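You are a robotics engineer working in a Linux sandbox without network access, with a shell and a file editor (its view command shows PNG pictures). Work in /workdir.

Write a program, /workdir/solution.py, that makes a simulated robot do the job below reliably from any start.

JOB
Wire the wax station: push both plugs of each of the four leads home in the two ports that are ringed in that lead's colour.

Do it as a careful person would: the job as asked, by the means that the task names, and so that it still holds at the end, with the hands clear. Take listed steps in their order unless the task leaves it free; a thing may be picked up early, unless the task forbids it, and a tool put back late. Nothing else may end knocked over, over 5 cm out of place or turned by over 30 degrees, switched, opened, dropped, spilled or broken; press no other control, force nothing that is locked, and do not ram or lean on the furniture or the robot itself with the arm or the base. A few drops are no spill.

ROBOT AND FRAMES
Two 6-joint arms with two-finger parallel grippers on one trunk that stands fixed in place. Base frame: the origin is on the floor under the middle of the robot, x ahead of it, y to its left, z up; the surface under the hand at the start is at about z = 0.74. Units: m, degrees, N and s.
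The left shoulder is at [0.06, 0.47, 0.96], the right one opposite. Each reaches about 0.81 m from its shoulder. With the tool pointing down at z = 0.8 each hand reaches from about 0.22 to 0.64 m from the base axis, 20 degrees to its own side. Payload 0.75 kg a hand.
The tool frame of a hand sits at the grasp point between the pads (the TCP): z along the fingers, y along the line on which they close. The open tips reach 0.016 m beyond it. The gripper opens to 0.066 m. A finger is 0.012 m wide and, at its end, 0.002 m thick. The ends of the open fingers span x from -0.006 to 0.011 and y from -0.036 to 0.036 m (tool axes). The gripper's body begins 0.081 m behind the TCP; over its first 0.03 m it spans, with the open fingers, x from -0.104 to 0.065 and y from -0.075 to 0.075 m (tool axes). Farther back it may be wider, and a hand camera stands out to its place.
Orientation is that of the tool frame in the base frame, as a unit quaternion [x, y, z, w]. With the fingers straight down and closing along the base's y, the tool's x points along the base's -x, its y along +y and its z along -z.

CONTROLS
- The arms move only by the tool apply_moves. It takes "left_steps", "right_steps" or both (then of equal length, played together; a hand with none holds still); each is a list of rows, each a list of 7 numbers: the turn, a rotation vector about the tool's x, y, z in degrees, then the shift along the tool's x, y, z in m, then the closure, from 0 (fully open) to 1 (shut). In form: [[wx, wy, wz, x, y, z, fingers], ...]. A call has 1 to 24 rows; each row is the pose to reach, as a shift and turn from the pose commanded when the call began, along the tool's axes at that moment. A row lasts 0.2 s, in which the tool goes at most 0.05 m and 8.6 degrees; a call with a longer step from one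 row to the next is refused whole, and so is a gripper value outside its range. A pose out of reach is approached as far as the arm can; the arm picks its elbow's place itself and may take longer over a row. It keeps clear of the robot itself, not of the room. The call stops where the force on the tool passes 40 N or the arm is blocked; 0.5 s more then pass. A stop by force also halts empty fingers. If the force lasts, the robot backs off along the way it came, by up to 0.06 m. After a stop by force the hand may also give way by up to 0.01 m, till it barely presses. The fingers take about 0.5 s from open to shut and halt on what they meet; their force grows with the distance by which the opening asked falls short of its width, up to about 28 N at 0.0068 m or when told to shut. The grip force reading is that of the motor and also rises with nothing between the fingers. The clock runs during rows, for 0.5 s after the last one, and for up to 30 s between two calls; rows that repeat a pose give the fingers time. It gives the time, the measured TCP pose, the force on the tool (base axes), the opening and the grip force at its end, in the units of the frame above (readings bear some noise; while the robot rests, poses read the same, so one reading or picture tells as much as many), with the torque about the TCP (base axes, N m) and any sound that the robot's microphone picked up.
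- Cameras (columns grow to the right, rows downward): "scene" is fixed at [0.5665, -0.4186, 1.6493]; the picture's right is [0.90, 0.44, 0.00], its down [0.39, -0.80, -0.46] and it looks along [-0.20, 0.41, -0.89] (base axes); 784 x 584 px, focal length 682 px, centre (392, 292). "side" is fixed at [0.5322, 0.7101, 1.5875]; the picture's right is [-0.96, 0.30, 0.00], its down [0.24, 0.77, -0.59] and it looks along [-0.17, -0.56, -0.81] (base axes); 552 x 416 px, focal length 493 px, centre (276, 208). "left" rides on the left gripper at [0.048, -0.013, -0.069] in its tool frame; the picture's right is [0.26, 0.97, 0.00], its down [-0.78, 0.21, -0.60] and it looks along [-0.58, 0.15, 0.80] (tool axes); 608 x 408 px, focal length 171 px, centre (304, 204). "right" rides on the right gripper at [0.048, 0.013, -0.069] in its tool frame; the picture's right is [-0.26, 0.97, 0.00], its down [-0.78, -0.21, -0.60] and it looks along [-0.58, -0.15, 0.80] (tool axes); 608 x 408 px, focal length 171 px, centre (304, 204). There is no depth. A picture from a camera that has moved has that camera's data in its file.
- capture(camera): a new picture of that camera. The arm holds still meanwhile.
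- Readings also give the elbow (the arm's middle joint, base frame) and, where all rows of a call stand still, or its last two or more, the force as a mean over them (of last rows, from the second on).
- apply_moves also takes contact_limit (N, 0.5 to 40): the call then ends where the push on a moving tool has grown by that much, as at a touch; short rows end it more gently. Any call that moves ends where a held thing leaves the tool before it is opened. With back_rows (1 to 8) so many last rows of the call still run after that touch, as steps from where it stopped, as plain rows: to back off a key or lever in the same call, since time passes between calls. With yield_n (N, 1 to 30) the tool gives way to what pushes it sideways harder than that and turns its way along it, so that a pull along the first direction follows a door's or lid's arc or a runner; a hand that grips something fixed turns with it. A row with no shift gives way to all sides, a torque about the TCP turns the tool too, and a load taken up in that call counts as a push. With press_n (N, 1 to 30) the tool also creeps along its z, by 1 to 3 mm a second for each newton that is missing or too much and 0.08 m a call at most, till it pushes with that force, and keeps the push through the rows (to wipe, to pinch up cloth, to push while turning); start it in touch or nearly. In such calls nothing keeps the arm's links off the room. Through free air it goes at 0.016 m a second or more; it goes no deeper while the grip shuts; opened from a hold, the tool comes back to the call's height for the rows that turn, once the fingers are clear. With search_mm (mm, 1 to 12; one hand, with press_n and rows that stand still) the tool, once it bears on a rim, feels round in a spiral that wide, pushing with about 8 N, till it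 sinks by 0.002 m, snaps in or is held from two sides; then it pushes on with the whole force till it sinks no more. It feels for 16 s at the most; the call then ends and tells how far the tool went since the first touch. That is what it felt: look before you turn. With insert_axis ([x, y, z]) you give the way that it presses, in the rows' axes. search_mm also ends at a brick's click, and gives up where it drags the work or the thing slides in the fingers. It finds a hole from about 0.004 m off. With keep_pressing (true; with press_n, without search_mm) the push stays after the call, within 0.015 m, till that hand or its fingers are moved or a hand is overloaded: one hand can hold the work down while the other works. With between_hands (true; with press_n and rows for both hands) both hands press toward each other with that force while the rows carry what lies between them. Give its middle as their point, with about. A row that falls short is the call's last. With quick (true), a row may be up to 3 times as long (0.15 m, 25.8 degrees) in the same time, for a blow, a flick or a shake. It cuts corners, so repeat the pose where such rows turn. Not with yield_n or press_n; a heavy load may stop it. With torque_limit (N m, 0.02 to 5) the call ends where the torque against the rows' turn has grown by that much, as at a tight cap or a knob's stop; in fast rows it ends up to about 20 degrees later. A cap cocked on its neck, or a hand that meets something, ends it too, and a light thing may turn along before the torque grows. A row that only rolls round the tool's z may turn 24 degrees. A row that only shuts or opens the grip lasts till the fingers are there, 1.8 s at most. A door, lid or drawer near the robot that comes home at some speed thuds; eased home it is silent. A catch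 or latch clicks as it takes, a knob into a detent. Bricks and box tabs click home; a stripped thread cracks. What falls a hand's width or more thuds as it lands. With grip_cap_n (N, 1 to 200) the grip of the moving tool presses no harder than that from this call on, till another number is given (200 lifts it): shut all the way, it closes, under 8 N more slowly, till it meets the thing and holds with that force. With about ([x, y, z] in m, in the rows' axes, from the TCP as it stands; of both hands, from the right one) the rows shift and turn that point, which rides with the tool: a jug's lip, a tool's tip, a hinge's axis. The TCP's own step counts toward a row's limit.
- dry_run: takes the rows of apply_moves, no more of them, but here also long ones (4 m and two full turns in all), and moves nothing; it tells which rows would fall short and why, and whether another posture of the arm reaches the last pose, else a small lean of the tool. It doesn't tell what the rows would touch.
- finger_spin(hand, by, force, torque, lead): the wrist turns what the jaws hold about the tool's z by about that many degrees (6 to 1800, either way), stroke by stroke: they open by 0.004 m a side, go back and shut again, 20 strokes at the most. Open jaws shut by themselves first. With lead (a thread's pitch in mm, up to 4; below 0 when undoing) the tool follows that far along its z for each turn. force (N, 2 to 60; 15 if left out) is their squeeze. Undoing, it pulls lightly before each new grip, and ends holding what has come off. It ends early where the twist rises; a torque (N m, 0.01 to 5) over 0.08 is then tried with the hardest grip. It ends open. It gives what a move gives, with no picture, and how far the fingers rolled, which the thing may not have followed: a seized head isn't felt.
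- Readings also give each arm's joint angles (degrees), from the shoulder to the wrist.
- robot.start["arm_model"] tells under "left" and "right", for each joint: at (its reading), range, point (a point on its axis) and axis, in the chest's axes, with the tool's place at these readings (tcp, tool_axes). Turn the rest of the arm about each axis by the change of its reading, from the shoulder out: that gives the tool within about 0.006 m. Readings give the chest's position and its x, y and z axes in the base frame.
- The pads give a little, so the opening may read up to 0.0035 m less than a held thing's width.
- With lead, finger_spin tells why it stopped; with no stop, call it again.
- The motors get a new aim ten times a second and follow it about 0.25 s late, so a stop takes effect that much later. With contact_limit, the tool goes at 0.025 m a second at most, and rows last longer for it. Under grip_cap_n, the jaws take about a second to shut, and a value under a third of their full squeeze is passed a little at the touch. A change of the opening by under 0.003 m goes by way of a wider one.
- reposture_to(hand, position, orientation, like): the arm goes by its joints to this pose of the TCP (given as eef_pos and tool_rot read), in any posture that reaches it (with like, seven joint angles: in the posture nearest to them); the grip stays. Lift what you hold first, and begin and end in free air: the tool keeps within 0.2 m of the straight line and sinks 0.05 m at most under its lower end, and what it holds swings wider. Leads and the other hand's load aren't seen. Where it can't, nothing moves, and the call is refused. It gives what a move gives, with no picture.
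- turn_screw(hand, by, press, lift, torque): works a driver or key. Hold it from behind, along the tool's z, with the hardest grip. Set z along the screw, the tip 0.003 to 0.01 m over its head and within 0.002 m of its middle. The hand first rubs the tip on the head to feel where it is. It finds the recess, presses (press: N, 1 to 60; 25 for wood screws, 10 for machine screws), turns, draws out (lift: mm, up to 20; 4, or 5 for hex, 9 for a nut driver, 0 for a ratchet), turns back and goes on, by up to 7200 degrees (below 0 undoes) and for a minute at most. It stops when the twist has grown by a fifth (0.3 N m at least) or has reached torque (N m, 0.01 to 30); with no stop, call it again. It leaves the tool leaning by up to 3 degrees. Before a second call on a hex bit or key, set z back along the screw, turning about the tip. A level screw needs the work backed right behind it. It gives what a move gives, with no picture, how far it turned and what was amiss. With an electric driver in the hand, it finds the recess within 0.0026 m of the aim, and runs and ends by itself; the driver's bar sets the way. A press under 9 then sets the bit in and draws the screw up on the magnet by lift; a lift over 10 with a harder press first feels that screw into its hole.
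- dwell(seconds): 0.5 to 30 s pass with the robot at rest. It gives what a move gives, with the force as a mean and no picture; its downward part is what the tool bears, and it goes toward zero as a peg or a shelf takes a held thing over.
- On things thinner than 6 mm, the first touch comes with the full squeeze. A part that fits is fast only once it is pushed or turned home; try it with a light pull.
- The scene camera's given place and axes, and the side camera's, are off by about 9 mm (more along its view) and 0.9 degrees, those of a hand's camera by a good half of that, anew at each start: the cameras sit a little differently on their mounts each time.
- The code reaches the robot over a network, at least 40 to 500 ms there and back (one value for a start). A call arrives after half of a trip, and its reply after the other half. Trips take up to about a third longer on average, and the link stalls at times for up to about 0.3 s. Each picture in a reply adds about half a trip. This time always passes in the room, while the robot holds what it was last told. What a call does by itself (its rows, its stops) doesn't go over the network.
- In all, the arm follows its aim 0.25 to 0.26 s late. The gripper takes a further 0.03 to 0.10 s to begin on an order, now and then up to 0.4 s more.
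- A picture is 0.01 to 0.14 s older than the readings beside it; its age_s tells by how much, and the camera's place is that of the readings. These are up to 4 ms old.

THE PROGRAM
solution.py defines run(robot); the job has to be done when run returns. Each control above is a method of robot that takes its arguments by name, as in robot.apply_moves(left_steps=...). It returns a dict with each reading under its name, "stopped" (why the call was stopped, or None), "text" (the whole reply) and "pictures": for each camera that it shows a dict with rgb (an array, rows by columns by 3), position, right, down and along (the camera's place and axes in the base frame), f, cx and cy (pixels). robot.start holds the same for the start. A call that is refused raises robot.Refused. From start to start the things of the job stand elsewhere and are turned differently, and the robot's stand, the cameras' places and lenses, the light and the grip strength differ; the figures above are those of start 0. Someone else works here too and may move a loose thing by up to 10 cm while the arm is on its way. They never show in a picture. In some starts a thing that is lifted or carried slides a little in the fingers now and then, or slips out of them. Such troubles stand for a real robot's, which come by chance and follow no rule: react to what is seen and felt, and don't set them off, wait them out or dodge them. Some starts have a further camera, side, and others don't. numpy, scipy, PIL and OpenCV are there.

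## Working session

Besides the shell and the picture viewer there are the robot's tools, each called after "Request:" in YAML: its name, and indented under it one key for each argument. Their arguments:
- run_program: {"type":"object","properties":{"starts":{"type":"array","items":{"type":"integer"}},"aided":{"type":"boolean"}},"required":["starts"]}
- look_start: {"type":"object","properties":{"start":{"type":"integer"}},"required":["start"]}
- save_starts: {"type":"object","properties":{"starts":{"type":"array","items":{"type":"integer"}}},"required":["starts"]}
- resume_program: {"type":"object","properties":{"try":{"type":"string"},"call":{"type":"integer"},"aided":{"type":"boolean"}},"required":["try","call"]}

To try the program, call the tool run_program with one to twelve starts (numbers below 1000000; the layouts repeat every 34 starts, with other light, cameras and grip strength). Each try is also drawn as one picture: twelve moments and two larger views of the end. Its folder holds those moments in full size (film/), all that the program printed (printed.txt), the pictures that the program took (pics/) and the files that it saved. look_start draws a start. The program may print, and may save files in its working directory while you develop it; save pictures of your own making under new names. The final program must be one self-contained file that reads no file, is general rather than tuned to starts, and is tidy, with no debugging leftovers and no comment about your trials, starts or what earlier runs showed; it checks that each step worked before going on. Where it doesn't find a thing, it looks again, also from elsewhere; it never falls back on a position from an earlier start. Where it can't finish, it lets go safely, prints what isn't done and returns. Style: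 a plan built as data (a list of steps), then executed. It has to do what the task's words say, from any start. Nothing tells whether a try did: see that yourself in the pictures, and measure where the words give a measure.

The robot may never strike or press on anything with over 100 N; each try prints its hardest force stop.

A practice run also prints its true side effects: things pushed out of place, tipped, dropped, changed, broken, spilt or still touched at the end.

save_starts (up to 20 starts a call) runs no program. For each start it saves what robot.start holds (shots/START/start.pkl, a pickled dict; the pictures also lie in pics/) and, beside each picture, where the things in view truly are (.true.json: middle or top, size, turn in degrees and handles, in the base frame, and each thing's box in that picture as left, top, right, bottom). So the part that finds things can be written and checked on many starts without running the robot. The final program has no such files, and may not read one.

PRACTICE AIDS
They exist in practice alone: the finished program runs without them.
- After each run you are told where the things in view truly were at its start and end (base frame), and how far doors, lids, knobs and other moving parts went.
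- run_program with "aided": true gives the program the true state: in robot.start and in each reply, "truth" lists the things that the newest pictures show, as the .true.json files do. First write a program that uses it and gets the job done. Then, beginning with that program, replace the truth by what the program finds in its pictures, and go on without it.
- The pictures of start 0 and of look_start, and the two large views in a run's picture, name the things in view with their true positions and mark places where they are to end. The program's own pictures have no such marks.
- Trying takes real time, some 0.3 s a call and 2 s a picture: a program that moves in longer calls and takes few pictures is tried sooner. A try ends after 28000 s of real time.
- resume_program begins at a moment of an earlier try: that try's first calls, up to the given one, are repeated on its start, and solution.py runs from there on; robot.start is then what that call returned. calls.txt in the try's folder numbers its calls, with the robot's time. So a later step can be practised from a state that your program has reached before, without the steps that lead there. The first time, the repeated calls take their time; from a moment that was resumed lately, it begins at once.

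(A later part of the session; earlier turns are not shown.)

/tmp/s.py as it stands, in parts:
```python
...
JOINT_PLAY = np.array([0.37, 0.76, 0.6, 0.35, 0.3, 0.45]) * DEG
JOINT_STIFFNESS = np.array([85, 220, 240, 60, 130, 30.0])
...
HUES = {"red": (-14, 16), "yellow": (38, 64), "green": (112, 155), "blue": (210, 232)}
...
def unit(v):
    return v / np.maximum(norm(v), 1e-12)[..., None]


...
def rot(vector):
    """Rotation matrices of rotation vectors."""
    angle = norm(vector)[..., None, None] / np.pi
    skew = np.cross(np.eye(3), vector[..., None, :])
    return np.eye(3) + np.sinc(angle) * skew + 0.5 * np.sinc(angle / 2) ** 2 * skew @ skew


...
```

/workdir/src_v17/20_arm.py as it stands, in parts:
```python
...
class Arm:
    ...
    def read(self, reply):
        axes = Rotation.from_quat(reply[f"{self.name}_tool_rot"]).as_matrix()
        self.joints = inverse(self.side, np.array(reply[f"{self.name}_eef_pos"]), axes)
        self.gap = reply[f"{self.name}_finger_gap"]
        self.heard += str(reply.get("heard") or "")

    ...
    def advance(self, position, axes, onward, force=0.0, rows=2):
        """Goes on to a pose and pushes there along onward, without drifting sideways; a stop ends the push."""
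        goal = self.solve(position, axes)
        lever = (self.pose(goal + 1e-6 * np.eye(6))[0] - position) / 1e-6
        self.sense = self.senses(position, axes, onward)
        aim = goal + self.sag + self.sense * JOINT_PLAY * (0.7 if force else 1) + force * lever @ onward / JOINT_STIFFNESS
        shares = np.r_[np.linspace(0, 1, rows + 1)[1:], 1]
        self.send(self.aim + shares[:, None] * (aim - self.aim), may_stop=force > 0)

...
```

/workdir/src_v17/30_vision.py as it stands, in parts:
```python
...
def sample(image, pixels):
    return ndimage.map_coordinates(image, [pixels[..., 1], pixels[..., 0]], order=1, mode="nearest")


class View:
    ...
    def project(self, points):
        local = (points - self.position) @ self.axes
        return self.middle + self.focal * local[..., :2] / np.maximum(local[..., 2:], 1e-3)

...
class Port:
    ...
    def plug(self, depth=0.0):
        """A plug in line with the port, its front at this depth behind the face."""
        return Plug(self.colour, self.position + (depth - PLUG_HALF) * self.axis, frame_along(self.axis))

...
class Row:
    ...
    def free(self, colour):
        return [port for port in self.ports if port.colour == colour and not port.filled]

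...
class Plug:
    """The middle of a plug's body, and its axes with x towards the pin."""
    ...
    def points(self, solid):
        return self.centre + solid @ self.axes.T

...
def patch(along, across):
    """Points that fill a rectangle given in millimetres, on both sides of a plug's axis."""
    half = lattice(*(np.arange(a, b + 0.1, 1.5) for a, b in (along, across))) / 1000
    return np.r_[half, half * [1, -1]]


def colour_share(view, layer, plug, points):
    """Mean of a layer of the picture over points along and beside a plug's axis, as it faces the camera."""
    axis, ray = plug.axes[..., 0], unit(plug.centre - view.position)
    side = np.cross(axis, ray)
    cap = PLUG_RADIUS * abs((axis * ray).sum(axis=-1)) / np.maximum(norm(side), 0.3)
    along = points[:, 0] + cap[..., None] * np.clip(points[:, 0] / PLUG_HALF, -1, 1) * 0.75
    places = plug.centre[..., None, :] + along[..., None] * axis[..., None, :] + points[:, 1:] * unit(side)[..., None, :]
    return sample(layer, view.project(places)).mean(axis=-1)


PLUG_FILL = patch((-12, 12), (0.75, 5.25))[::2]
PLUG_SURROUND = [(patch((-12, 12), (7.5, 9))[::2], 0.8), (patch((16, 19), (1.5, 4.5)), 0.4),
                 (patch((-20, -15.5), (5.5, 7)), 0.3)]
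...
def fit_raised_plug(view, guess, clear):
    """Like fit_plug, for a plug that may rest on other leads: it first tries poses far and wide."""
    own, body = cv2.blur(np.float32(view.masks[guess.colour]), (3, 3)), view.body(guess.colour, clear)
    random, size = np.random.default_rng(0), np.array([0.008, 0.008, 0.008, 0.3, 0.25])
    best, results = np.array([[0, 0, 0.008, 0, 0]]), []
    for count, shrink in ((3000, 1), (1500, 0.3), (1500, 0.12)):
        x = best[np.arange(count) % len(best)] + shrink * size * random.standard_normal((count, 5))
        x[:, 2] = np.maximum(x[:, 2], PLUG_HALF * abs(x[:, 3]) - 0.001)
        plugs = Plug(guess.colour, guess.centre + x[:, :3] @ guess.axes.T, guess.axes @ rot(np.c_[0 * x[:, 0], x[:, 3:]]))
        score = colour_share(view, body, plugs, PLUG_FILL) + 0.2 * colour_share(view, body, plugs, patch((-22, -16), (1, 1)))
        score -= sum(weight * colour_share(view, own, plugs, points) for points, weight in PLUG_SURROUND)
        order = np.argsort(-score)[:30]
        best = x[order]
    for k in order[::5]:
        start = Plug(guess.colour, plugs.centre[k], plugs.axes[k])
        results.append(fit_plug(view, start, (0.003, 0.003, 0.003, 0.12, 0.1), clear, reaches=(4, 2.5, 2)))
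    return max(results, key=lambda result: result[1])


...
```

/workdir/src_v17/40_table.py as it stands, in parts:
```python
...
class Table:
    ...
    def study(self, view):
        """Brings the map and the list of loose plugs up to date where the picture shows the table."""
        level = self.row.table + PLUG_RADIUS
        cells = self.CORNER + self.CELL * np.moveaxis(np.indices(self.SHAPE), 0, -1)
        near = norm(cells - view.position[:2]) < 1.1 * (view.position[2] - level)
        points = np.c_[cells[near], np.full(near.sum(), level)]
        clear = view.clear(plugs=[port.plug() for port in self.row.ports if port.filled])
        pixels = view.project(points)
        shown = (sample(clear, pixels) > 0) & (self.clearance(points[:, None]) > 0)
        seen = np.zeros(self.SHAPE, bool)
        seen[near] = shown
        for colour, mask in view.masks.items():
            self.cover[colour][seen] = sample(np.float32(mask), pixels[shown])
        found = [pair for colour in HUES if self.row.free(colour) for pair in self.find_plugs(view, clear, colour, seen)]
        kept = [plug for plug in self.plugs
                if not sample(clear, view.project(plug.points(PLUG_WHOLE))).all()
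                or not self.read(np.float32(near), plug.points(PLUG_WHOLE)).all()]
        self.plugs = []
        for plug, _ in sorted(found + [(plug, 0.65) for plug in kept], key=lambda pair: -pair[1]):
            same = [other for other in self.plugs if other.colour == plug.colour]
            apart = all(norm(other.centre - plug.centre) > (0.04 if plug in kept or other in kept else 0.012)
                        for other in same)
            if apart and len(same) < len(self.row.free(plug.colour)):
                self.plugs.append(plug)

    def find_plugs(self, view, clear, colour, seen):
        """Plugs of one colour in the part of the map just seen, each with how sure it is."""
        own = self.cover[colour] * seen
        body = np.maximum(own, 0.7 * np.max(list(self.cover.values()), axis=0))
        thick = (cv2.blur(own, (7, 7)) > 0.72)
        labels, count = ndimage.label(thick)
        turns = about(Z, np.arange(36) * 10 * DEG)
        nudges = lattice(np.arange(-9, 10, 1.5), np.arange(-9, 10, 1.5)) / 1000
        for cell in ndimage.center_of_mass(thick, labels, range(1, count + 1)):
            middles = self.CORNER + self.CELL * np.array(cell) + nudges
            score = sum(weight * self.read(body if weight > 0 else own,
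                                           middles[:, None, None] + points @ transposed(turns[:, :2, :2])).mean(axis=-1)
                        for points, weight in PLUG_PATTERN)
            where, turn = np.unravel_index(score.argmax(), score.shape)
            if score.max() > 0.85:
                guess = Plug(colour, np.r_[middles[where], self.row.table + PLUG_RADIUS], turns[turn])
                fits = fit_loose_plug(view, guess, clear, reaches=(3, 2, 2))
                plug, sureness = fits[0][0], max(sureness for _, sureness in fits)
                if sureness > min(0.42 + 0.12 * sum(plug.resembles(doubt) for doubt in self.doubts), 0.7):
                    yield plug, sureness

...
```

```bash
cd /workdir; python3 - <<'E'
def sub(f,a,b):
    s=open(f).read(); assert s.count(a)==1,(f,a); open(f,'w').write(s.replace(a,b))
sub('src/20_arm.py','''        aim = goal + self.sag + self.sense * JOINT_PLAY * (0.7 if force else 1) + force * lever @ onward / JOINT_STIFFNESS
''','''        play = self.sense * JOINT_PLAY * (0.7 if force else 1)
        aim = goal + self.sag + play + force * lever @ onward / JOINT_STIFFNESS
''')
sub('src/30_vision.py','''    places = plug.centre[..., None, :] + along[..., None] * axis[..., None, :] + points[:, 1:] * unit(side)[..., None, :]
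    return sample(layer, view.project(places)).mean(axis=-1)
''','''    offsets = along[..., None] * axis[..., None, :] + points[:, 1:] * unit(side)[..., None, :]
    return sample(layer, view.project(plug.centre[..., None, :] + offsets)).mean(axis=-1)
''')
sub('src/30_vision.py','''        plugs = Plug(guess.colour, guess.centre + x[:, :3] @ guess.axes.T, guess.axes @ rot(np.c_[0 * x[:, 0], x[:, 3:]]))
        score = colour_share(view, body, plugs, PLUG_FILL) + 0.2 * colour_share(view, body, plugs, patch((-22, -16), (1, 1)))
''','''        plugs = Plug(guess.colour, guess.points(x[:, :3]), guess.axes @ rot(np.c_[np.zeros(count), x[:, 3:]]))
        score = colour_share(view, body, plugs, PLUG_FILL) + 0.2 * colour_share(view, body, plugs, BOOT_FILL)
''')
sub('src/30_vision.py','''PLUG_FILL = patch((-12, 12), (0.75, 5.25))[::2]
''','''PLUG_FILL, BOOT_FILL = patch((-12, 12), (0.75, 5.25))[::2], patch((-22, -16), (1, 1))
''')
sub('src/40_table.py','''        found = [pair for colour in HUES if self.row.free(colour) for pair in self.find_plugs(view, clear, colour, seen)]
''','''        found = [pair for colour in filter(self.row.free, HUES) for pair in self.find_plugs(view, clear, colour, seen)]
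''')
sub('src/40_table.py','''        thick = (cv2.blur(own, (7, 7)) > 0.72)
''','''        thick = cv2.blur(own, (7, 7)) > 0.72
''')
E
awk 'length>120{print FILENAME": "FNR": "length}' src/*.py; dev/mk.sh; python3 dev/mock.py 24 25 26 27 30 31 32 33 | cut -c1-300; cat dev/lib.py | head -30
```

```text
24 home 8 left 0 fx 0.51 t 482 calls 162 cpu 26.1 clear 0.0085 arms 0.15 bR15/0 tow!(0.26 -0.51 0.82|-0.06 -0.23 o0.00) bR8/5 yL/10 tow(0.38 0.55 0.94|0.06 0.26 o0.00) yL/0 rL/15 tow(0.26 0.55 0.82|-0.02 0.08 o0.00) rL-8/0 gR/-10 tow(0.38 -0.45 0.82|0.02 -0.11 o0.00) gR/20
25 home 8 left 0 fx 0.51 t 484 calls 163 cpu 27.2 clear 0.0085 arms 0.20 yL/5 tow(0.26 0.53 0.90|-0.04 0.10 o0.00) rL/15 tow(0.26 0.53 0.82|-0.08 0.28 o0.00) yL-8/0 rL-8/0 bR/0 tow(0.41 -0.53 0.82|0.03 -0.26 o0.00) bR/0 gR/-10 tow(0.41 -0.47 0.82|0.02 -0.10 o0.00) gR/20
26 home 8 left 0 fx 0.51 t 484 calls 163 cpu 25.2 clear 0.0085 arms 0.20 yL/5 tow(0.26 0.51 0.94|-0.06 0.21 o0.00) yL-8/0 bR15/0 tow(0.35 -0.55 0.82|-0.01 -0.27 o0.00) bR/0 rL/10 tow(0.26 0.51 0.82|-0.06 0.24 o0.00) rL-8/-5 gR-15/-15 tow(0.35 -0.49 0.82|0.02 -0.15 o0.00) gR/15
27 home 8 left 0 fx 0.51 t 486 calls 163 cpu 20.4 clear 0.0085 arms 0.11 yL/5 tow(0.26 0.51 0.94|-0.08 0.25 o0.00) yL-8/0 bR/0 tow(0.26 -0.53 0.82|-0.03 -0.25 o0.00) bR8/0 rL/10 tow(0.41 0.53 0.82|0.04 0.19 o0.00) rL/0 gR-8/-10 tow(0.29 -0.49 0.82|0.00 -0.19 o0.00) gR8/20
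30 home 8 left 0 fx 0.51 t 508 calls 174 cpu 30.3 clear 0.0062 arms 0.27 yL/10 tow!(0.26 0.56 0.90|-0.06 0.14 o0.00) yL-8/0 rL*-24/ tow(0.26 0.54 0.82|-0.07 0.25 o0.00) [0.38 0.48]90 bR/0 tow(0.41 -0.51 0.86|0.02 -0.21 o0.00) bR/5 rL/15 rL-8/0 gR-8/-10 tow(0.32 -0.47 0.82|0.01 -0.14 o0.00) gR/20
31 home 8 left 0 fx 0.51 t 487 calls 164 cpu 33.5 clear 0.0085 arms 0.19 bR/-5 tow!(0.26 -0.59 0.82|-0.06 -0.14 o0.00) yR/25 tow!(0.26 -0.37 0.82|-0.05 -0.14 o0.00) bR/0 yL-8/0 rL/5 tow(0.38 0.47 0.82|0.01 0.10 o0.00) rL/-20 gR-8/-15 tow(0.35 -0.55 0.82|0.04 -0.28 o0.00) gR/0
32 home 8 left 0 fx 0.52 t 550 calls 190 cpu 30.2 clear 0.0085 arms 0.19 bR*/ tow!(0.26 -0.52 0.82|-0.05 -0.13 o0.00) [ 0.38 -0.46]-90 yR*/ tow!(0.26 -0.26 0.82|-0.05 -0.13 o0.00) [ 0.28 -0.1 ]-90 yL/10 tow(0.41 0.53 0.94|0.04 0.22 o0.00) yL/0 bR/0 bR8/5 rL/15 tow(0.29 0.55 0.82|0.00 0.14 o0.00) rL-
33 home 8 left 0 fx 0.51 t 481 calls 162 cpu 19.6 clear 0.0085 arms 0.17 yL/0 tow(0.26 0.39 0.94|-0.05 0.16 o0.00) yL/-20 bR/-10 tow(0.26 -0.65 0.82|-0.05 -0.22 o0.00) bR8/0 gR/-20 tow(0.29 -0.61 0.82|-0.00 -0.11 o0.00) gR8/0 rL/0 tow(0.38 0.41 0.82|0.03 0.17 o0.00) rL/-30
import sys,glob,pickle,types,os
import numpy as np, cv2
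np.set_printoptions(precision=4,suppress=True,linewidth=200)
exec(''.join(open(f).read() for f in sorted(glob.glob('/workdir/src/*.py'))))
def rundir(r): return sorted(glob.glob(f'/workdir/runs/{r}*'))[0]
def load(r):
    L=pickle.load(open(rundir(r)+'/log.pkl','rb')); P=[None]; last=L['start']
    for name,kw,e in L['log']:
        if 'left_eef_pos' in e: last=e
        for c,p in e['pictures'].items(): P.append((c,p,last))
    L['P']=P; return L
def pic(L,i):
    c,p,last=L['P'][i]; return dict(p,rgb=cv2.imdecode(p['rgb'],1))
def mkview(L,i,errors=None):
    c,p,last=L['P'][i]; s=1 if c=='left' else -1
    arm=Arm(types.SimpleNamespace(start=last),s); arm.errors=(errors or L['extra']['errors'])[s]
    v=View(arm,pic(L,i)); arm.joints=v.joints; return v
def sheet(ims,nc,out='/workdir/dev/a.png'):
    ims=list(ims)
    while len(ims)%nc: ims.append(ims[0]*0)
    cv2.imwrite(out,np.vstack([np.hstack(ims[i:i+nc]) for i in range(0,len(ims),nc)]))
def track(L):
    """commanded and measured joints after each move"""
    st=L['start']; cmd={}; out=[]
    def meas(e,h): return np.array(e[h+'_eef_pos']),Rotation.from_quat(e[h+'_tool_rot']).as_matrix()
    for h in ('left','right'): cmd[h]=meas(st,h)
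    for i,(name,kw,e) in enumerate(L['log'],1):
        for h,s in (('left',1),('right',-1)):
            if name=='apply_moves' and h+'_steps' in kw:
                r=np.array(kw[h+'_steps'][-1]); p,R=cmd[h]; cmd[h]=(p+R@r[3:6],R@rot(r[:3]*DEG))
```

Request:
run_program:
  starts: [24,25,26,27,30,31,32,33,102,103,104,105]

```text
start 24: the program ran to its end; ended at 812 s after 405 calls; force stops 0; side effects: none; picture: runs/018_start24/film.png
truly, at the start (base frame, m): green lead middle [0.299, -0.109, 0.743]; green plug middle [0.264, 0.134, 0.746], turned -173.0 degrees; green plug middle [0.334, -0.353, 0.746], turned 9.0 degrees; red lead middle [0.369, 0.243, 0.744]; red plug middle [0.396, 0.487, 0.746], turned 172.0 degrees; red plug middle [0.367, -0.002, 0.746], turned 4.0 degrees; blue lead middle [0.462, -0.064, 0.742]; blue plug middle [0.457, 0.181, 0.746], turned 179.0 degrees; blue plug middle [0.469, -0.31, 0.746], turned 3.0 degrees; yellow lead middle [0.331, 0.108, 0.743]; yellow plug middle [0.398, 0.343, 0.746], turned 169.0 degrees; yellow plug middle [0.224, -0.115, 0.746], turned -30.0 degrees
truly, at the end (base frame, m): green lead middle [0.417, -0.111, 0.774]; green plug middle [0.496, 0.022, 0.785], turned 86.0 degrees; green plug middle [0.496, -0.299, 0.785], turned 88.0 degrees; red lead middle [0.423, 0.214, 0.765]; red plug middle [0.496, 0.35, 0.785], turned 91.0 degrees; red plug middle [0.496, 0.078, 0.785], turned 90.0 degrees; blue lead middle [0.374, -0.125, 0.761]; blue plug middle [0.496, -0.034, 0.785], turned -91.0 degrees; blue plug middle [0.495, -0.17, 0.785], turned 89.0 degrees; yellow lead middle [0.424, 0.15, 0.773]; yellow plug middle [0.498, 0.29, 0.785], turned -90.0 degrees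; yellow plug middle [0.498, 0.134, 0.785], turned -91.0 degrees
Blue plug, right hand: seat it.
Blue plug, right hand: seat it.
Red plug, left hand: seat it.
Red plug, left hand: seat it.
Green plug, right hand: seat it.
Green plug, right hand: lay it.
Green plug, right hand: seat it.
Yellow plug, left hand: seat it.
Yellow plug, right hand: lay it.
Yellow plug, left hand: seat it.
Step 'seat' failed: the plug does not lie well in the fingers.
Yellow plug, left hand: seat it.
Step 'inspect' failed: a red plug is loose.
Red plug, left hand: seat it.
Step 'inspect' failed: a green plug is loose.
Green plug, left hand: seat it.
Done: all eight plugs are home.

start 25: the program ran to its end; ended at 550 s after 287 calls; force stops 0; side effects: none; picture: runs/018_start25/film.png
truly, at the start (base frame, m): green lead middle [0.345, -0.143, 0.743]; green plug middle [0.32, 0.102, 0.746], turned -175.0 degrees; green plug middle [0.371, -0.387, 0.746], turned 6.0 degrees; red lead middle [0.424, 0.03, 0.743]; red plug middle [0.381, 0.272, 0.746], turned -170.0 degrees; red plug middle [0.469, -0.212, 0.746], turned 11.0 degrees; blue lead middle [0.375, -0.035, 0.742]; blue plug middle [0.337, 0.208, 0.746], turned -173.0 degrees; blue plug middle [0.414, -0.278, 0.746], turned 10.0 degrees; yellow lead middle [0.47, 0.254, 0.743]; yellow plug middle [0.49, 0.501, 0.746], turned -4.0 degrees; yellow plug middle [0.448, 0.007, 0.746], turned 175.0 degrees
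truly, at the end (base frame, m): green lead middle [0.398, -0.142, 0.76]; green plug middle [0.496, 0.022, 0.785], turned 92.0 degrees; green plug middle [0.496, -0.3, 0.785], turned 88.0 degrees; red lead middle [0.384, 0.213, 0.76]; red plug middle [0.496, 0.35, 0.785], turned 90.0 degrees; red plug middle [0.496, 0.078, 0.785], turned 94.0 degrees; blue lead middle [0.371, -0.115, 0.763]; blue plug middle [0.495, -0.034, 0.786], turned 128.0 degrees; blue plug middle [0.496, -0.17, 0.786], turned 68.0 degrees; yellow lead middle [0.378, 0.239, 0.767]; yellow plug middle [0.498, 0.29, 0.785], turned 104.0 degrees; yellow plug middle [0.498, 0.134, 0.785], turned 94.0 degrees
Yellow plug, left hand: seat it.
Red plug, left hand: seat it.
Yellow plug, left hand: seat it.
Red plug, left hand: seat it.
Blue plug, right hand: seat it.
Blue plug, right hand: seat it.
Green plug, right hand: seat it.
Green plug, right hand: seat it.
Done: all eight plugs are home.

start 26: the program ran to its end; ended at 586 s after 282 calls; force stops 0; side effects: none; picture: runs/018_start26/film.png
truly, at the start (base frame, m): green lead middle [0.261, -0.107, 0.743]; green plug middle [0.282, 0.138, 0.746], turned 175.0 degrees; green plug middle [0.241, -0.352, 0.746], turned -4.0 degrees; red lead middle [0.385, 0.045, 0.743]; red plug middle [0.354, 0.289, 0.746], turned -175.0 degrees; red plug middle [0.432, -0.197, 0.746], turned 10.0 degrees; blue lead middle [0.415, -0.043, 0.743]; blue plug middle [0.372, 0.199, 0.746], turned -175.0 degrees; blue plug middle [0.457, -0.284, 0.746], turned 8.0 degrees; yellow lead middle [0.396, 0.143, 0.744]; yellow plug middle [0.368, 0.389, 0.746], turned -174.0 degrees; yellow plug middle [0.439, -0.099, 0.747], turned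 2.0 degrees
truly, at the end (base frame, m): green lead middle [0.395, -0.144, 0.77]; green plug middle [0.496, 0.022, 0.785], turned -180.0 degrees; green plug middle [0.495, -0.3, 0.786], turned 1.0 degrees; red lead middle [0.386, 0.208, 0.761]; red plug middle [0.496, 0.35, 0.785], turned 89.0 degrees; red plug middle [0.496, 0.078, 0.785], turned 100.0 degrees; blue lead middle [0.373, -0.12, 0.761]; blue plug middle [0.496, -0.034, 0.786], turned -94.0 degrees; blue plug middle [0.495, -0.17, 0.786], turned 86.0 degrees; yellow lead middle [0.379, 0.245, 0.765]; yellow plug middle [0.498, 0.29, 0.785], turned 105.0 degrees; yellow plug middle [0.498, 0.134, 0.785], turned -90.0 degrees
Red plug, left hand: seat it.
Red plug, left hand: seat it.
Yellow plug, left hand: seat it.
Yellow plug, left hand: seat it.
Blue plug, right hand: seat it.
Blue plug, right hand: seat it.
Green plug, right hand: seat it.
Green plug, right hand: seat it.
Done: all eight plugs are home.

start 27: the program ran to its end; ended at 549 s after 288 calls; force stops 0; side effects: none; picture: runs/018_start27/film.png
truly, at the start (base frame, m): green lead middle [0.272, -0.067, 0.743]; green plug middle [0.277, 0.178, 0.746], turned 179.0 degrees; green plug middle [0.269, -0.313, 0.746], turned 0.0 degrees; red lead middle [0.308, 0.111, 0.743]; red plug middle [0.339, 0.355, 0.746], turned 172.0 degrees; red plug middle [0.279, -0.133, 0.746], turned -7.0 degrees; blue lead middle [0.386, -0.045, 0.742]; blue plug middle [0.359, 0.199, 0.746], turned 175.0 degrees; blue plug middle [0.413, -0.289, 0.746], turned 10.0 degrees; yellow lead middle [0.417, 0.099, 0.743]; yellow plug middle [0.418, 0.345, 0.746], turned -2.0 degrees; yellow plug middle [0.466, -0.136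, 0.746], turned -154.0 degrees
truly, at the end (base frame, m): green lead middle [0.395, -0.143, 0.769]; green plug middle [0.496, 0.022, 0.785], turned 105.0 degrees; green plug middle [0.495, -0.3, 0.786], turned 71.0 degrees; red lead middle [0.387, 0.213, 0.762]; red plug middle [0.496, 0.35, 0.786], turned 94.0 degrees; red plug middle [0.496, 0.078, 0.786], turned 79.0 degrees; blue lead middle [0.372, -0.117, 0.76]; blue plug middle [0.496, -0.034, 0.785], turned 30.0 degrees; blue plug middle [0.496, -0.17, 0.785], turned 73.0 degrees; yellow lead middle [0.371, 0.207, 0.761]; yellow plug middle [0.498, 0.29, 0.785], turned -89.0 degrees; yellow plug middle [0.498, 0.134, 0.785], turned 89.0 degrees
Yellow plug, left hand: seat it.
Yellow plug, left hand: seat it.
Blue plug, right hand: seat it.
Blue plug, right hand: seat it.
Red plug, left hand: seat it.
Red plug, left hand: seat it.
Green plug, right hand: seat it.
Green plug, right hand: seat it.
Done: all eight plugs are home.

start 30: the program ran to its end; ended at 1454 s after 614 calls; force stops 1, the hardest at 45 N; side effects: none; picture: runs/018_start30/film.png
truly, at the start (base frame, m): green lead middle [0.263, -0.1, 0.743]; green plug middle [0.278, 0.145, 0.746], turned 176.0 degrees; green plug middle [0.25, -0.345, 0.746], turned -3.0 degrees; red lead middle [0.432, 0.053, 0.743]; red plug middle [0.464, 0.294, 0.746], turned 170.0 degrees; red plug middle [0.462, -0.18, 0.746], turned 26.0 degrees; blue lead middle [0.371, -0.076, 0.742]; blue plug middle [0.342, 0.168, 0.746], turned -180.0 degrees; blue plug middle [0.402, -0.319, 0.746], turned 12.0 degrees; yellow lead middle [0.497, 0.246, 0.743]; yellow plug middle [0.498, 0.494, 0.746], turned 0.0 degrees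; yellow plug middle [0.495, -0.002, 0.746], turned 179.0 degrees
truly, at the end (base frame, m): green lead middle [0.454, -0.1, 0.778]; green plug middle [0.495, 0.021, 0.785], turned 81.0 degrees; green plug middle [0.496, -0.3, 0.785], turned -89.0 degrees; red lead middle [0.462, 0.186, 0.786]; red plug middle [0.496, 0.35, 0.785], turned 90.0 degrees; red plug middle [0.495, 0.078, 0.786], turned 95.0 degrees; blue lead middle [0.453, -0.016, 0.778]; blue plug middle [0.496, -0.034, 0.785], turned -88.0 degrees; blue plug middle [0.496, -0.169, 0.785], turned -96.0 degrees; yellow lead middle [0.372, 0.215, 0.765]; yellow plug middle [0.498, 0.29, 0.785], turned 89.0 degrees; yellow plug middle [0.498, 0.134, 0.785], turned -72.0 degrees
Yellow plug, left hand: seat it.
Red plug, right hand: seat it.
Yellow plug, left hand: seat it.
Red plug, left hand: seat it.
Blue plug, right hand: seat it.
Green plug, right hand: seat it.
Green plug, right hand: seat it.
Blue plug, left hand: seat it.
Step 'inspect' failed: a red port is empty.
Step 'inspect' failed: a red port is empty.
Step 'inspect' failed: a green plug is loose.
Green plug, left hand: seat it.
Red plug, left hand: lay it.
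Red plug, left hand: seat it.
Step 'hover' failed: the plug is not where it was.
Red plug, left hand: seat it.
Step 'hover' failed: the plug lies otherwise than it seemed.
Red plug, left hand: lay it.
Step 'lay_down' failed: the left arm stopped in row 5 (left hand): the force on the tool passed its limit at 45 N (the readings are from after the stop); the commanded pose is now the measured one.
Red plug, left hand: seat it.
Red plug, left hand: seat it.
Step 'inspect' failed: a green plug is loose.
Green plug, right hand: seat it.
Step 'inspect' failed: a blue plug is loose.
Blue plug, right hand: seat it.
Done: all eight plugs are home.

start 31: the program ran to its end; ended at 578 s after 309 calls; force stops 0; side effects: none; picture: runs/018_start31/film.png
truly, at the start (base frame, m): green lead middle [0.252, -0.039, 0.743]; green plug middle [0.252, 0.207, 0.746], turned 180.0 degrees; green plug middle [0.253, -0.285, 0.746], turned 1.0 degrees; red lead middle [0.346, 0.139, 0.743]; red plug middle [0.379, 0.383, 0.746], turned 172.0 degrees; red plug middle [0.314, -0.104, 0.746], turned -7.0 degrees; blue lead middle [0.439, -0.245, 0.742]; blue plug middle [0.5, -0.007, 0.746], turned 163.0 degrees; blue plug middle [0.379, -0.483, 0.746], turned -13.0 degrees; yellow lead middle [0.432, -0.018, 0.743]; yellow plug middle [0.48, 0.225, 0.746], turned -11.0 degrees; yellow plug middle [0.383, -0.261, 0.746], turned 168.0 degrees
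truly, at the end (base frame, m): green lead middle [0.397, -0.242, 0.762]; green plug middle [0.496, -0.078, 0.785], turned -82.0 degrees; green plug middle [0.495, -0.4, 0.786], turned 76.0 degrees; red lead middle [0.386, 0.108, 0.765]; red plug middle [0.495, 0.25, 0.786], turned 98.0 degrees; red plug middle [0.495, -0.022, 0.786], turned -39.0 degrees; blue lead middle [0.4, -0.145, 0.76]; blue plug middle [0.496, -0.134, 0.785], turned -91.0 degrees; blue plug middle [0.495, -0.27, 0.785], turned 85.0 degrees; yellow lead middle [0.417, 0.052, 0.765]; yellow plug middle [0.498, 0.19, 0.785], turned 91.0 degrees; yellow plug middle [0.498, 0.034, 0.785], turned -89.0 degrees
Blue plug, right hand: seat it.
Blue plug, right hand: seat it.
Yellow plug, right hand: seat it.
Yellow plug, left hand: seat it.
Red plug, left hand: seat it.
Red plug, right hand: seat it.
Green plug, right hand: seat it.
Green plug, right hand: seat it.
Done: all eight plugs are home.

start 32: the program ran to its end; ended at 626 s after 322 calls; force stops 0; side effects: none; picture: runs/018_start32/film.png
truly, at the start (base frame, m): green lead middle [0.249, 0.043, 0.743]; green plug middle [0.254, 0.289, 0.746], turned 178.0 degrees; green plug middle [0.245, -0.203, 0.746], turned 0.0 degrees; red lead middle [0.29, 0.175, 0.743]; red plug middle [0.304, 0.42, 0.746], turned 176.0 degrees; red plug middle [0.278, -0.071, 0.746], turned -3.0 degrees; blue lead middle [0.491, -0.171, 0.742]; blue plug middle [0.472, 0.074, 0.746], turned -178.0 degrees; blue plug middle [0.511, -0.416, 0.746], turned 6.0 degrees; yellow lead middle [0.44, 0.086, 0.743]; yellow plug middle [0.481, 0.331, 0.746], turned -9.0 degrees; yellow plug middle [0.398, -0.158, 0.746], turned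 170.0 degrees
truly, at the end (base frame, m): green lead middle [0.396, -0.143, 0.768]; green plug middle [0.496, 0.022, 0.785], turned 102.0 degrees; green plug middle [0.496, -0.3, 0.785], turned -64.0 degrees; red lead middle [0.384, 0.212, 0.763]; red plug middle [0.496, 0.35, 0.785], turned 93.0 degrees; red plug middle [0.496, 0.078, 0.785], turned -90.0 degrees; blue lead middle [0.372, -0.114, 0.759]; blue plug middle [0.496, -0.034, 0.785], turned -89.0 degrees; blue plug middle [0.496, -0.17, 0.785], turned -95.0 degrees; yellow lead middle [0.373, 0.198, 0.759]; yellow plug middle [0.498, 0.29, 0.785], turned -90.0 degrees; yellow plug middle [0.498, 0.134, 0.785], turned 91.0 degrees
Yellow plug, right hand: lay it.
Blue plug, right hand: lay it.
Yellow plug, left hand: seat it.
Yellow plug, left hand: seat it.
Blue plug, right hand: seat it.
Blue plug, right hand: seat it.
Red plug, left hand: seat it.
Red plug, left hand: seat it.
Green plug, right hand: seat it.
Green plug, right hand: seat it.
Done: all eight plugs are home.

start 33: the program ran to its end; ended at 599 s after 315 calls; force stops 0; side effects: none; picture: runs/018_start33/film.png
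truly, at the start (base frame, m): green lead middle [0.295, -0.266, 0.743]; green plug middle [0.293, -0.02, 0.746], turned -180.0 degrees; green plug middle [0.298, -0.511, 0.746], turned 1.0 degrees; red lead middle [0.269, 0.019, 0.743]; red plug middle [0.281, 0.264, 0.746], turned 177.0 degrees; red plug middle [0.259, -0.227, 0.746], turned -2.0 degrees; blue lead middle [0.404, -0.211, 0.743]; blue plug middle [0.433, 0.033, 0.746], turned 166.0 degrees; blue plug middle [0.394, -0.457, 0.746], turned -2.0 degrees; yellow lead middle [0.411, 0.081, 0.744]; yellow plug middle [0.381, 0.327, 0.746], turned -174.0 degrees; yellow plug middle [0.443, -0.165, 0.746], turned 6.0 degrees
truly, at the end (base frame, m): green lead middle [0.349, -0.244, 0.761]; green plug middle [0.446, -0.078, 0.785], turned -104.0 degrees; green plug middle [0.445, -0.4, 0.786], turned 86.0 degrees; red lead middle [0.336, 0.112, 0.761]; red plug middle [0.445, 0.25, 0.786], turned 103.0 degrees; red plug middle [0.446, -0.022, 0.785], turned -79.0 degrees; blue lead middle [0.323, -0.224, 0.763]; blue plug middle [0.446, -0.134, 0.785], turned -90.0 degrees; blue plug middle [0.445, -0.27, 0.786], turned 81.0 degrees; yellow lead middle [0.323, 0.12, 0.762]; yellow plug middle [0.448, 0.19, 0.785], turned 90.0 degrees; yellow plug middle [0.448, 0.034, 0.785], turned -90.0 degrees
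Step 'calibrate' failed: not all rings are in sight.
Yellow plug, left hand: seat it.
Yellow plug, left hand: seat it.
Blue plug, right hand: seat it.
Blue plug, right hand: seat it.
Green plug, right hand: seat it.
Green plug, right hand: seat it.
Red plug, left hand: seat it.
Red plug, right hand: seat it.
Done: all eight plugs are home.

start 102: the program ran to its end; ended at 700 s after 334 calls; force stops 1, the hardest at 40 N; side effects: none; picture: runs/018_start102/film.png
truly, at the start (base frame, m): green lead middle [0.321, 0.029, 0.744]; green plug middle [0.278, 0.269, 0.746], turned -179.0 degrees; green plug middle [0.398, -0.204, 0.746], turned 14.0 degrees; red lead middle [0.345, 0.239, 0.744]; red plug middle [0.336, 0.484, 0.746], turned 180.0 degrees; red plug middle [0.38, -0.003, 0.746], turned 12.0 degrees; blue lead middle [0.399, -0.028, 0.742]; blue plug middle [0.376, 0.216, 0.746], turned -178.0 degrees; blue plug middle [0.423, -0.273, 0.746], turned 7.0 degrees; yellow lead middle [0.328, 0.042, 0.742]; yellow plug middle [0.357, 0.281, 0.746], turned 8.0 degrees; yellow plug middle [0.308, -0.197, 0.746], turned 155.0 degrees
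truly, at the end (base frame, m): green lead middle [0.396, -0.134, 0.761]; green plug middle [0.496, 0.022, 0.785], turned -89.0 degrees; green plug middle [0.496, -0.3, 0.785], turned 74.0 degrees; red lead middle [0.418, 0.212, 0.777]; red plug middle [0.494, 0.35, 0.785], turned 82.0 degrees; red plug middle [0.496, 0.078, 0.785], turned -90.0 degrees; blue lead middle [0.388, -0.093, 0.761]; blue plug middle [0.496, -0.034, 0.785], turned -90.0 degrees; blue plug middle [0.495, -0.17, 0.786], turned -80.0 degrees; yellow lead middle [0.374, 0.196, 0.761]; yellow plug middle [0.498, 0.29, 0.785], turned -92.0 degrees; yellow plug middle [0.498, 0.134, 0.785], turned -84.0 degrees
Blue plug, right hand: seat it.
Blue plug, right hand: seat it.
Red plug, left hand: seat it.
Step 'grasp' failed: the left arm stopped in row 1 (left hand): the force on the tool passed its limit at 40 N (the readings are from after the stop); the commanded pose is now the measured one.
Red plug, left hand: seat it.
Red plug, left hand: seat it.
Green plug, right hand: lay it.
Green plug, right hand: seat it.
Green plug, left hand: seat it.
Yellow plug, right hand: lay it.
Yellow plug, left hand: seat it.
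Yellow plug, left hand: seat it.
Done: all eight plugs are home.

start 103: the program ran to its end; ended at 610 s after 296 calls; force stops 0; side effects: none; picture: runs/018_start103/film.png
truly, at the start (base frame, m): green lead middle [0.286, -0.113, 0.743]; green plug middle [0.243, 0.129, 0.746], turned -170.0 degrees; green plug middle [0.33, -0.355, 0.746], turned 11.0 degrees; red lead middle [0.296, 0.093, 0.743]; red plug middle [0.27, 0.338, 0.746], turned -174.0 degrees; red plug middle [0.323, -0.151, 0.746], turned 7.0 degrees; blue lead middle [0.479, -0.104, 0.742]; blue plug middle [0.497, 0.141, 0.746], turned 173.0 degrees; blue plug middle [0.461, -0.349, 0.746], turned -3.0 degrees; yellow lead middle [0.437, 0.189, 0.743]; yellow plug middle [0.425, 0.436, 0.746], turned 3.0 degrees; yellow plug middle [0.448, -0.059, 0.746], turned -178.0 degrees
truly, at the end (base frame, m): green lead middle [0.395, -0.144, 0.771]; green plug middle [0.496, 0.022, 0.785], turned 89.0 degrees; green plug middle [0.495, -0.3, 0.786], turned 71.0 degrees; red lead middle [0.384, 0.213, 0.762]; red plug middle [0.495, 0.35, 0.786], turned 103.0 degrees; red plug middle [0.496, 0.078, 0.785], turned -92.0 degrees; blue lead middle [0.371, -0.092, 0.762]; blue plug middle [0.496, -0.034, 0.785], turned -88.0 degrees; blue plug middle [0.496, -0.17, 0.785], turned 89.0 degrees; yellow lead middle [0.379, 0.196, 0.761]; yellow plug middle [0.498, 0.29, 0.785], turned 92.0 degrees; yellow plug middle [0.498, 0.134, 0.785], turned -89.0 degrees
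Blue plug, right hand: seat it.
Blue plug, right hand: seat it.
Yellow plug, left hand: seat it.
Yellow plug, left hand: seat it.
Green plug, right hand: seat it.
Green plug, right hand: seat it.
Red plug, left hand: seat it.
Red plug, left hand: seat it.
Done: all eight plugs are home.

start 104: the program ran to its end; ended at 549 s after 285 calls; force stops 0; side effects: none; picture: runs/018_start104/film.png
truly, at the start (base frame, m): green lead middle [0.262, -0.05, 0.743]; green plug middle [0.288, 0.195, 0.746], turned 173.0 degrees; green plug middle [0.237, -0.294, 0.746], turned -5.0 degrees; red lead middle [0.431, 0.279, 0.743]; red plug middle [0.393, 0.522, 0.746], turned -171.0 degrees; red plug middle [0.471, 0.037, 0.746], turned 10.0 degrees; blue lead middle [0.32, 0.001, 0.742]; blue plug middle [0.354, 0.245, 0.746], turned 170.0 degrees; blue plug middle [0.287, -0.242, 0.746], turned -7.0 degrees; yellow lead middle [0.402, 0.141, 0.743]; yellow plug middle [0.371, 0.387, 0.746], turned 8.0 degrees; yellow plug middle [0.432, -0.105, 0.746], turned -174.0 degrees
truly, at the end (base frame, m): green lead middle [0.395, -0.145, 0.768]; green plug middle [0.495, 0.021, 0.786], turned -94.0 degrees; green plug middle [0.496, -0.3, 0.786], turned -86.0 degrees; red lead middle [0.386, 0.223, 0.762]; red plug middle [0.496, 0.35, 0.785], turned 91.0 degrees; red plug middle [0.496, 0.078, 0.785], turned -91.0 degrees; blue lead middle [0.373, -0.12, 0.76]; blue plug middle [0.496, -0.034, 0.785], turned -90.0 degrees; blue plug middle [0.496, -0.17, 0.785], turned -88.0 degrees; yellow lead middle [0.372, 0.205, 0.762]; yellow plug middle [0.498, 0.29, 0.785], turned 94.0 degrees; yellow plug middle [0.498, 0.134, 0.785], turned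 -90.0 degrees
Red plug, left hand: seat it.
Red plug, left hand: seat it.
Yellow plug, left hand: seat it.
Yellow plug, left hand: seat it.
Blue plug, right hand: seat it.
Blue plug, right hand: seat it.
Green plug, right hand: seat it.
Green plug, right hand: seat it.
Done: all eight plugs are home.

start 105: the program ran to its end; ended at 610 s after 302 calls; force stops 0; side effects: none; picture: runs/018_start105/film.png
truly, at the start (base frame, m): green lead middle [0.314, -0.097, 0.743]; green plug middle [0.324, 0.149, 0.746], turned 177.0 degrees; green plug middle [0.306, -0.342, 0.746], turned -2.0 degrees; red lead middle [0.483, 0.126, 0.743]; red plug middle [0.434, 0.367, 0.746], turned -175.0 degrees; red plug middle [0.529, -0.115, 0.746], turned 6.0 degrees; blue lead middle [0.471, -0.149, 0.743]; blue plug middle [0.438, 0.093, 0.746], turned -173.0 degrees; blue plug middle [0.509, -0.39, 0.746], turned 9.0 degrees; yellow lead middle [0.54, 0.12, 0.743]; yellow plug middle [0.533, 0.368, 0.746], turned 2.0 degrees; yellow plug middle [0.546, -0.128, 0.746], turned -178.0 degrees
truly, at the end (base frame, m): green lead middle [0.445, -0.244, 0.769]; green plug middle [0.546, -0.078, 0.786], turned -136.0 degrees; green plug middle [0.546, -0.4, 0.785], turned 85.0 degrees; red lead middle [0.435, 0.109, 0.763]; red plug middle [0.546, 0.25, 0.785], turned 86.0 degrees; red plug middle [0.545, -0.021, 0.786], turned 86.0 degrees; blue lead middle [0.423, -0.219, 0.76]; blue plug middle [0.546, -0.134, 0.785], turned -88.0 degrees; blue plug middle [0.546, -0.27, 0.785], turned 85.0 degrees; yellow lead middle [0.426, 0.129, 0.777]; yellow plug middle [0.548, 0.19, 0.785], turned 89.0 degrees; yellow plug middle [0.548, 0.034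, 0.785], turned 89.0 degrees
Red plug, left hand: seat it.
Yellow plug, left hand: seat it.
Red plug, left hand: seat it.
Yellow plug, left hand: seat it.
Blue plug, right hand: seat it.
Blue plug, right hand: seat it.
Green plug, right hand: seat it.
Green plug, right hand: seat it.
Done: all eight plugs are home.
```

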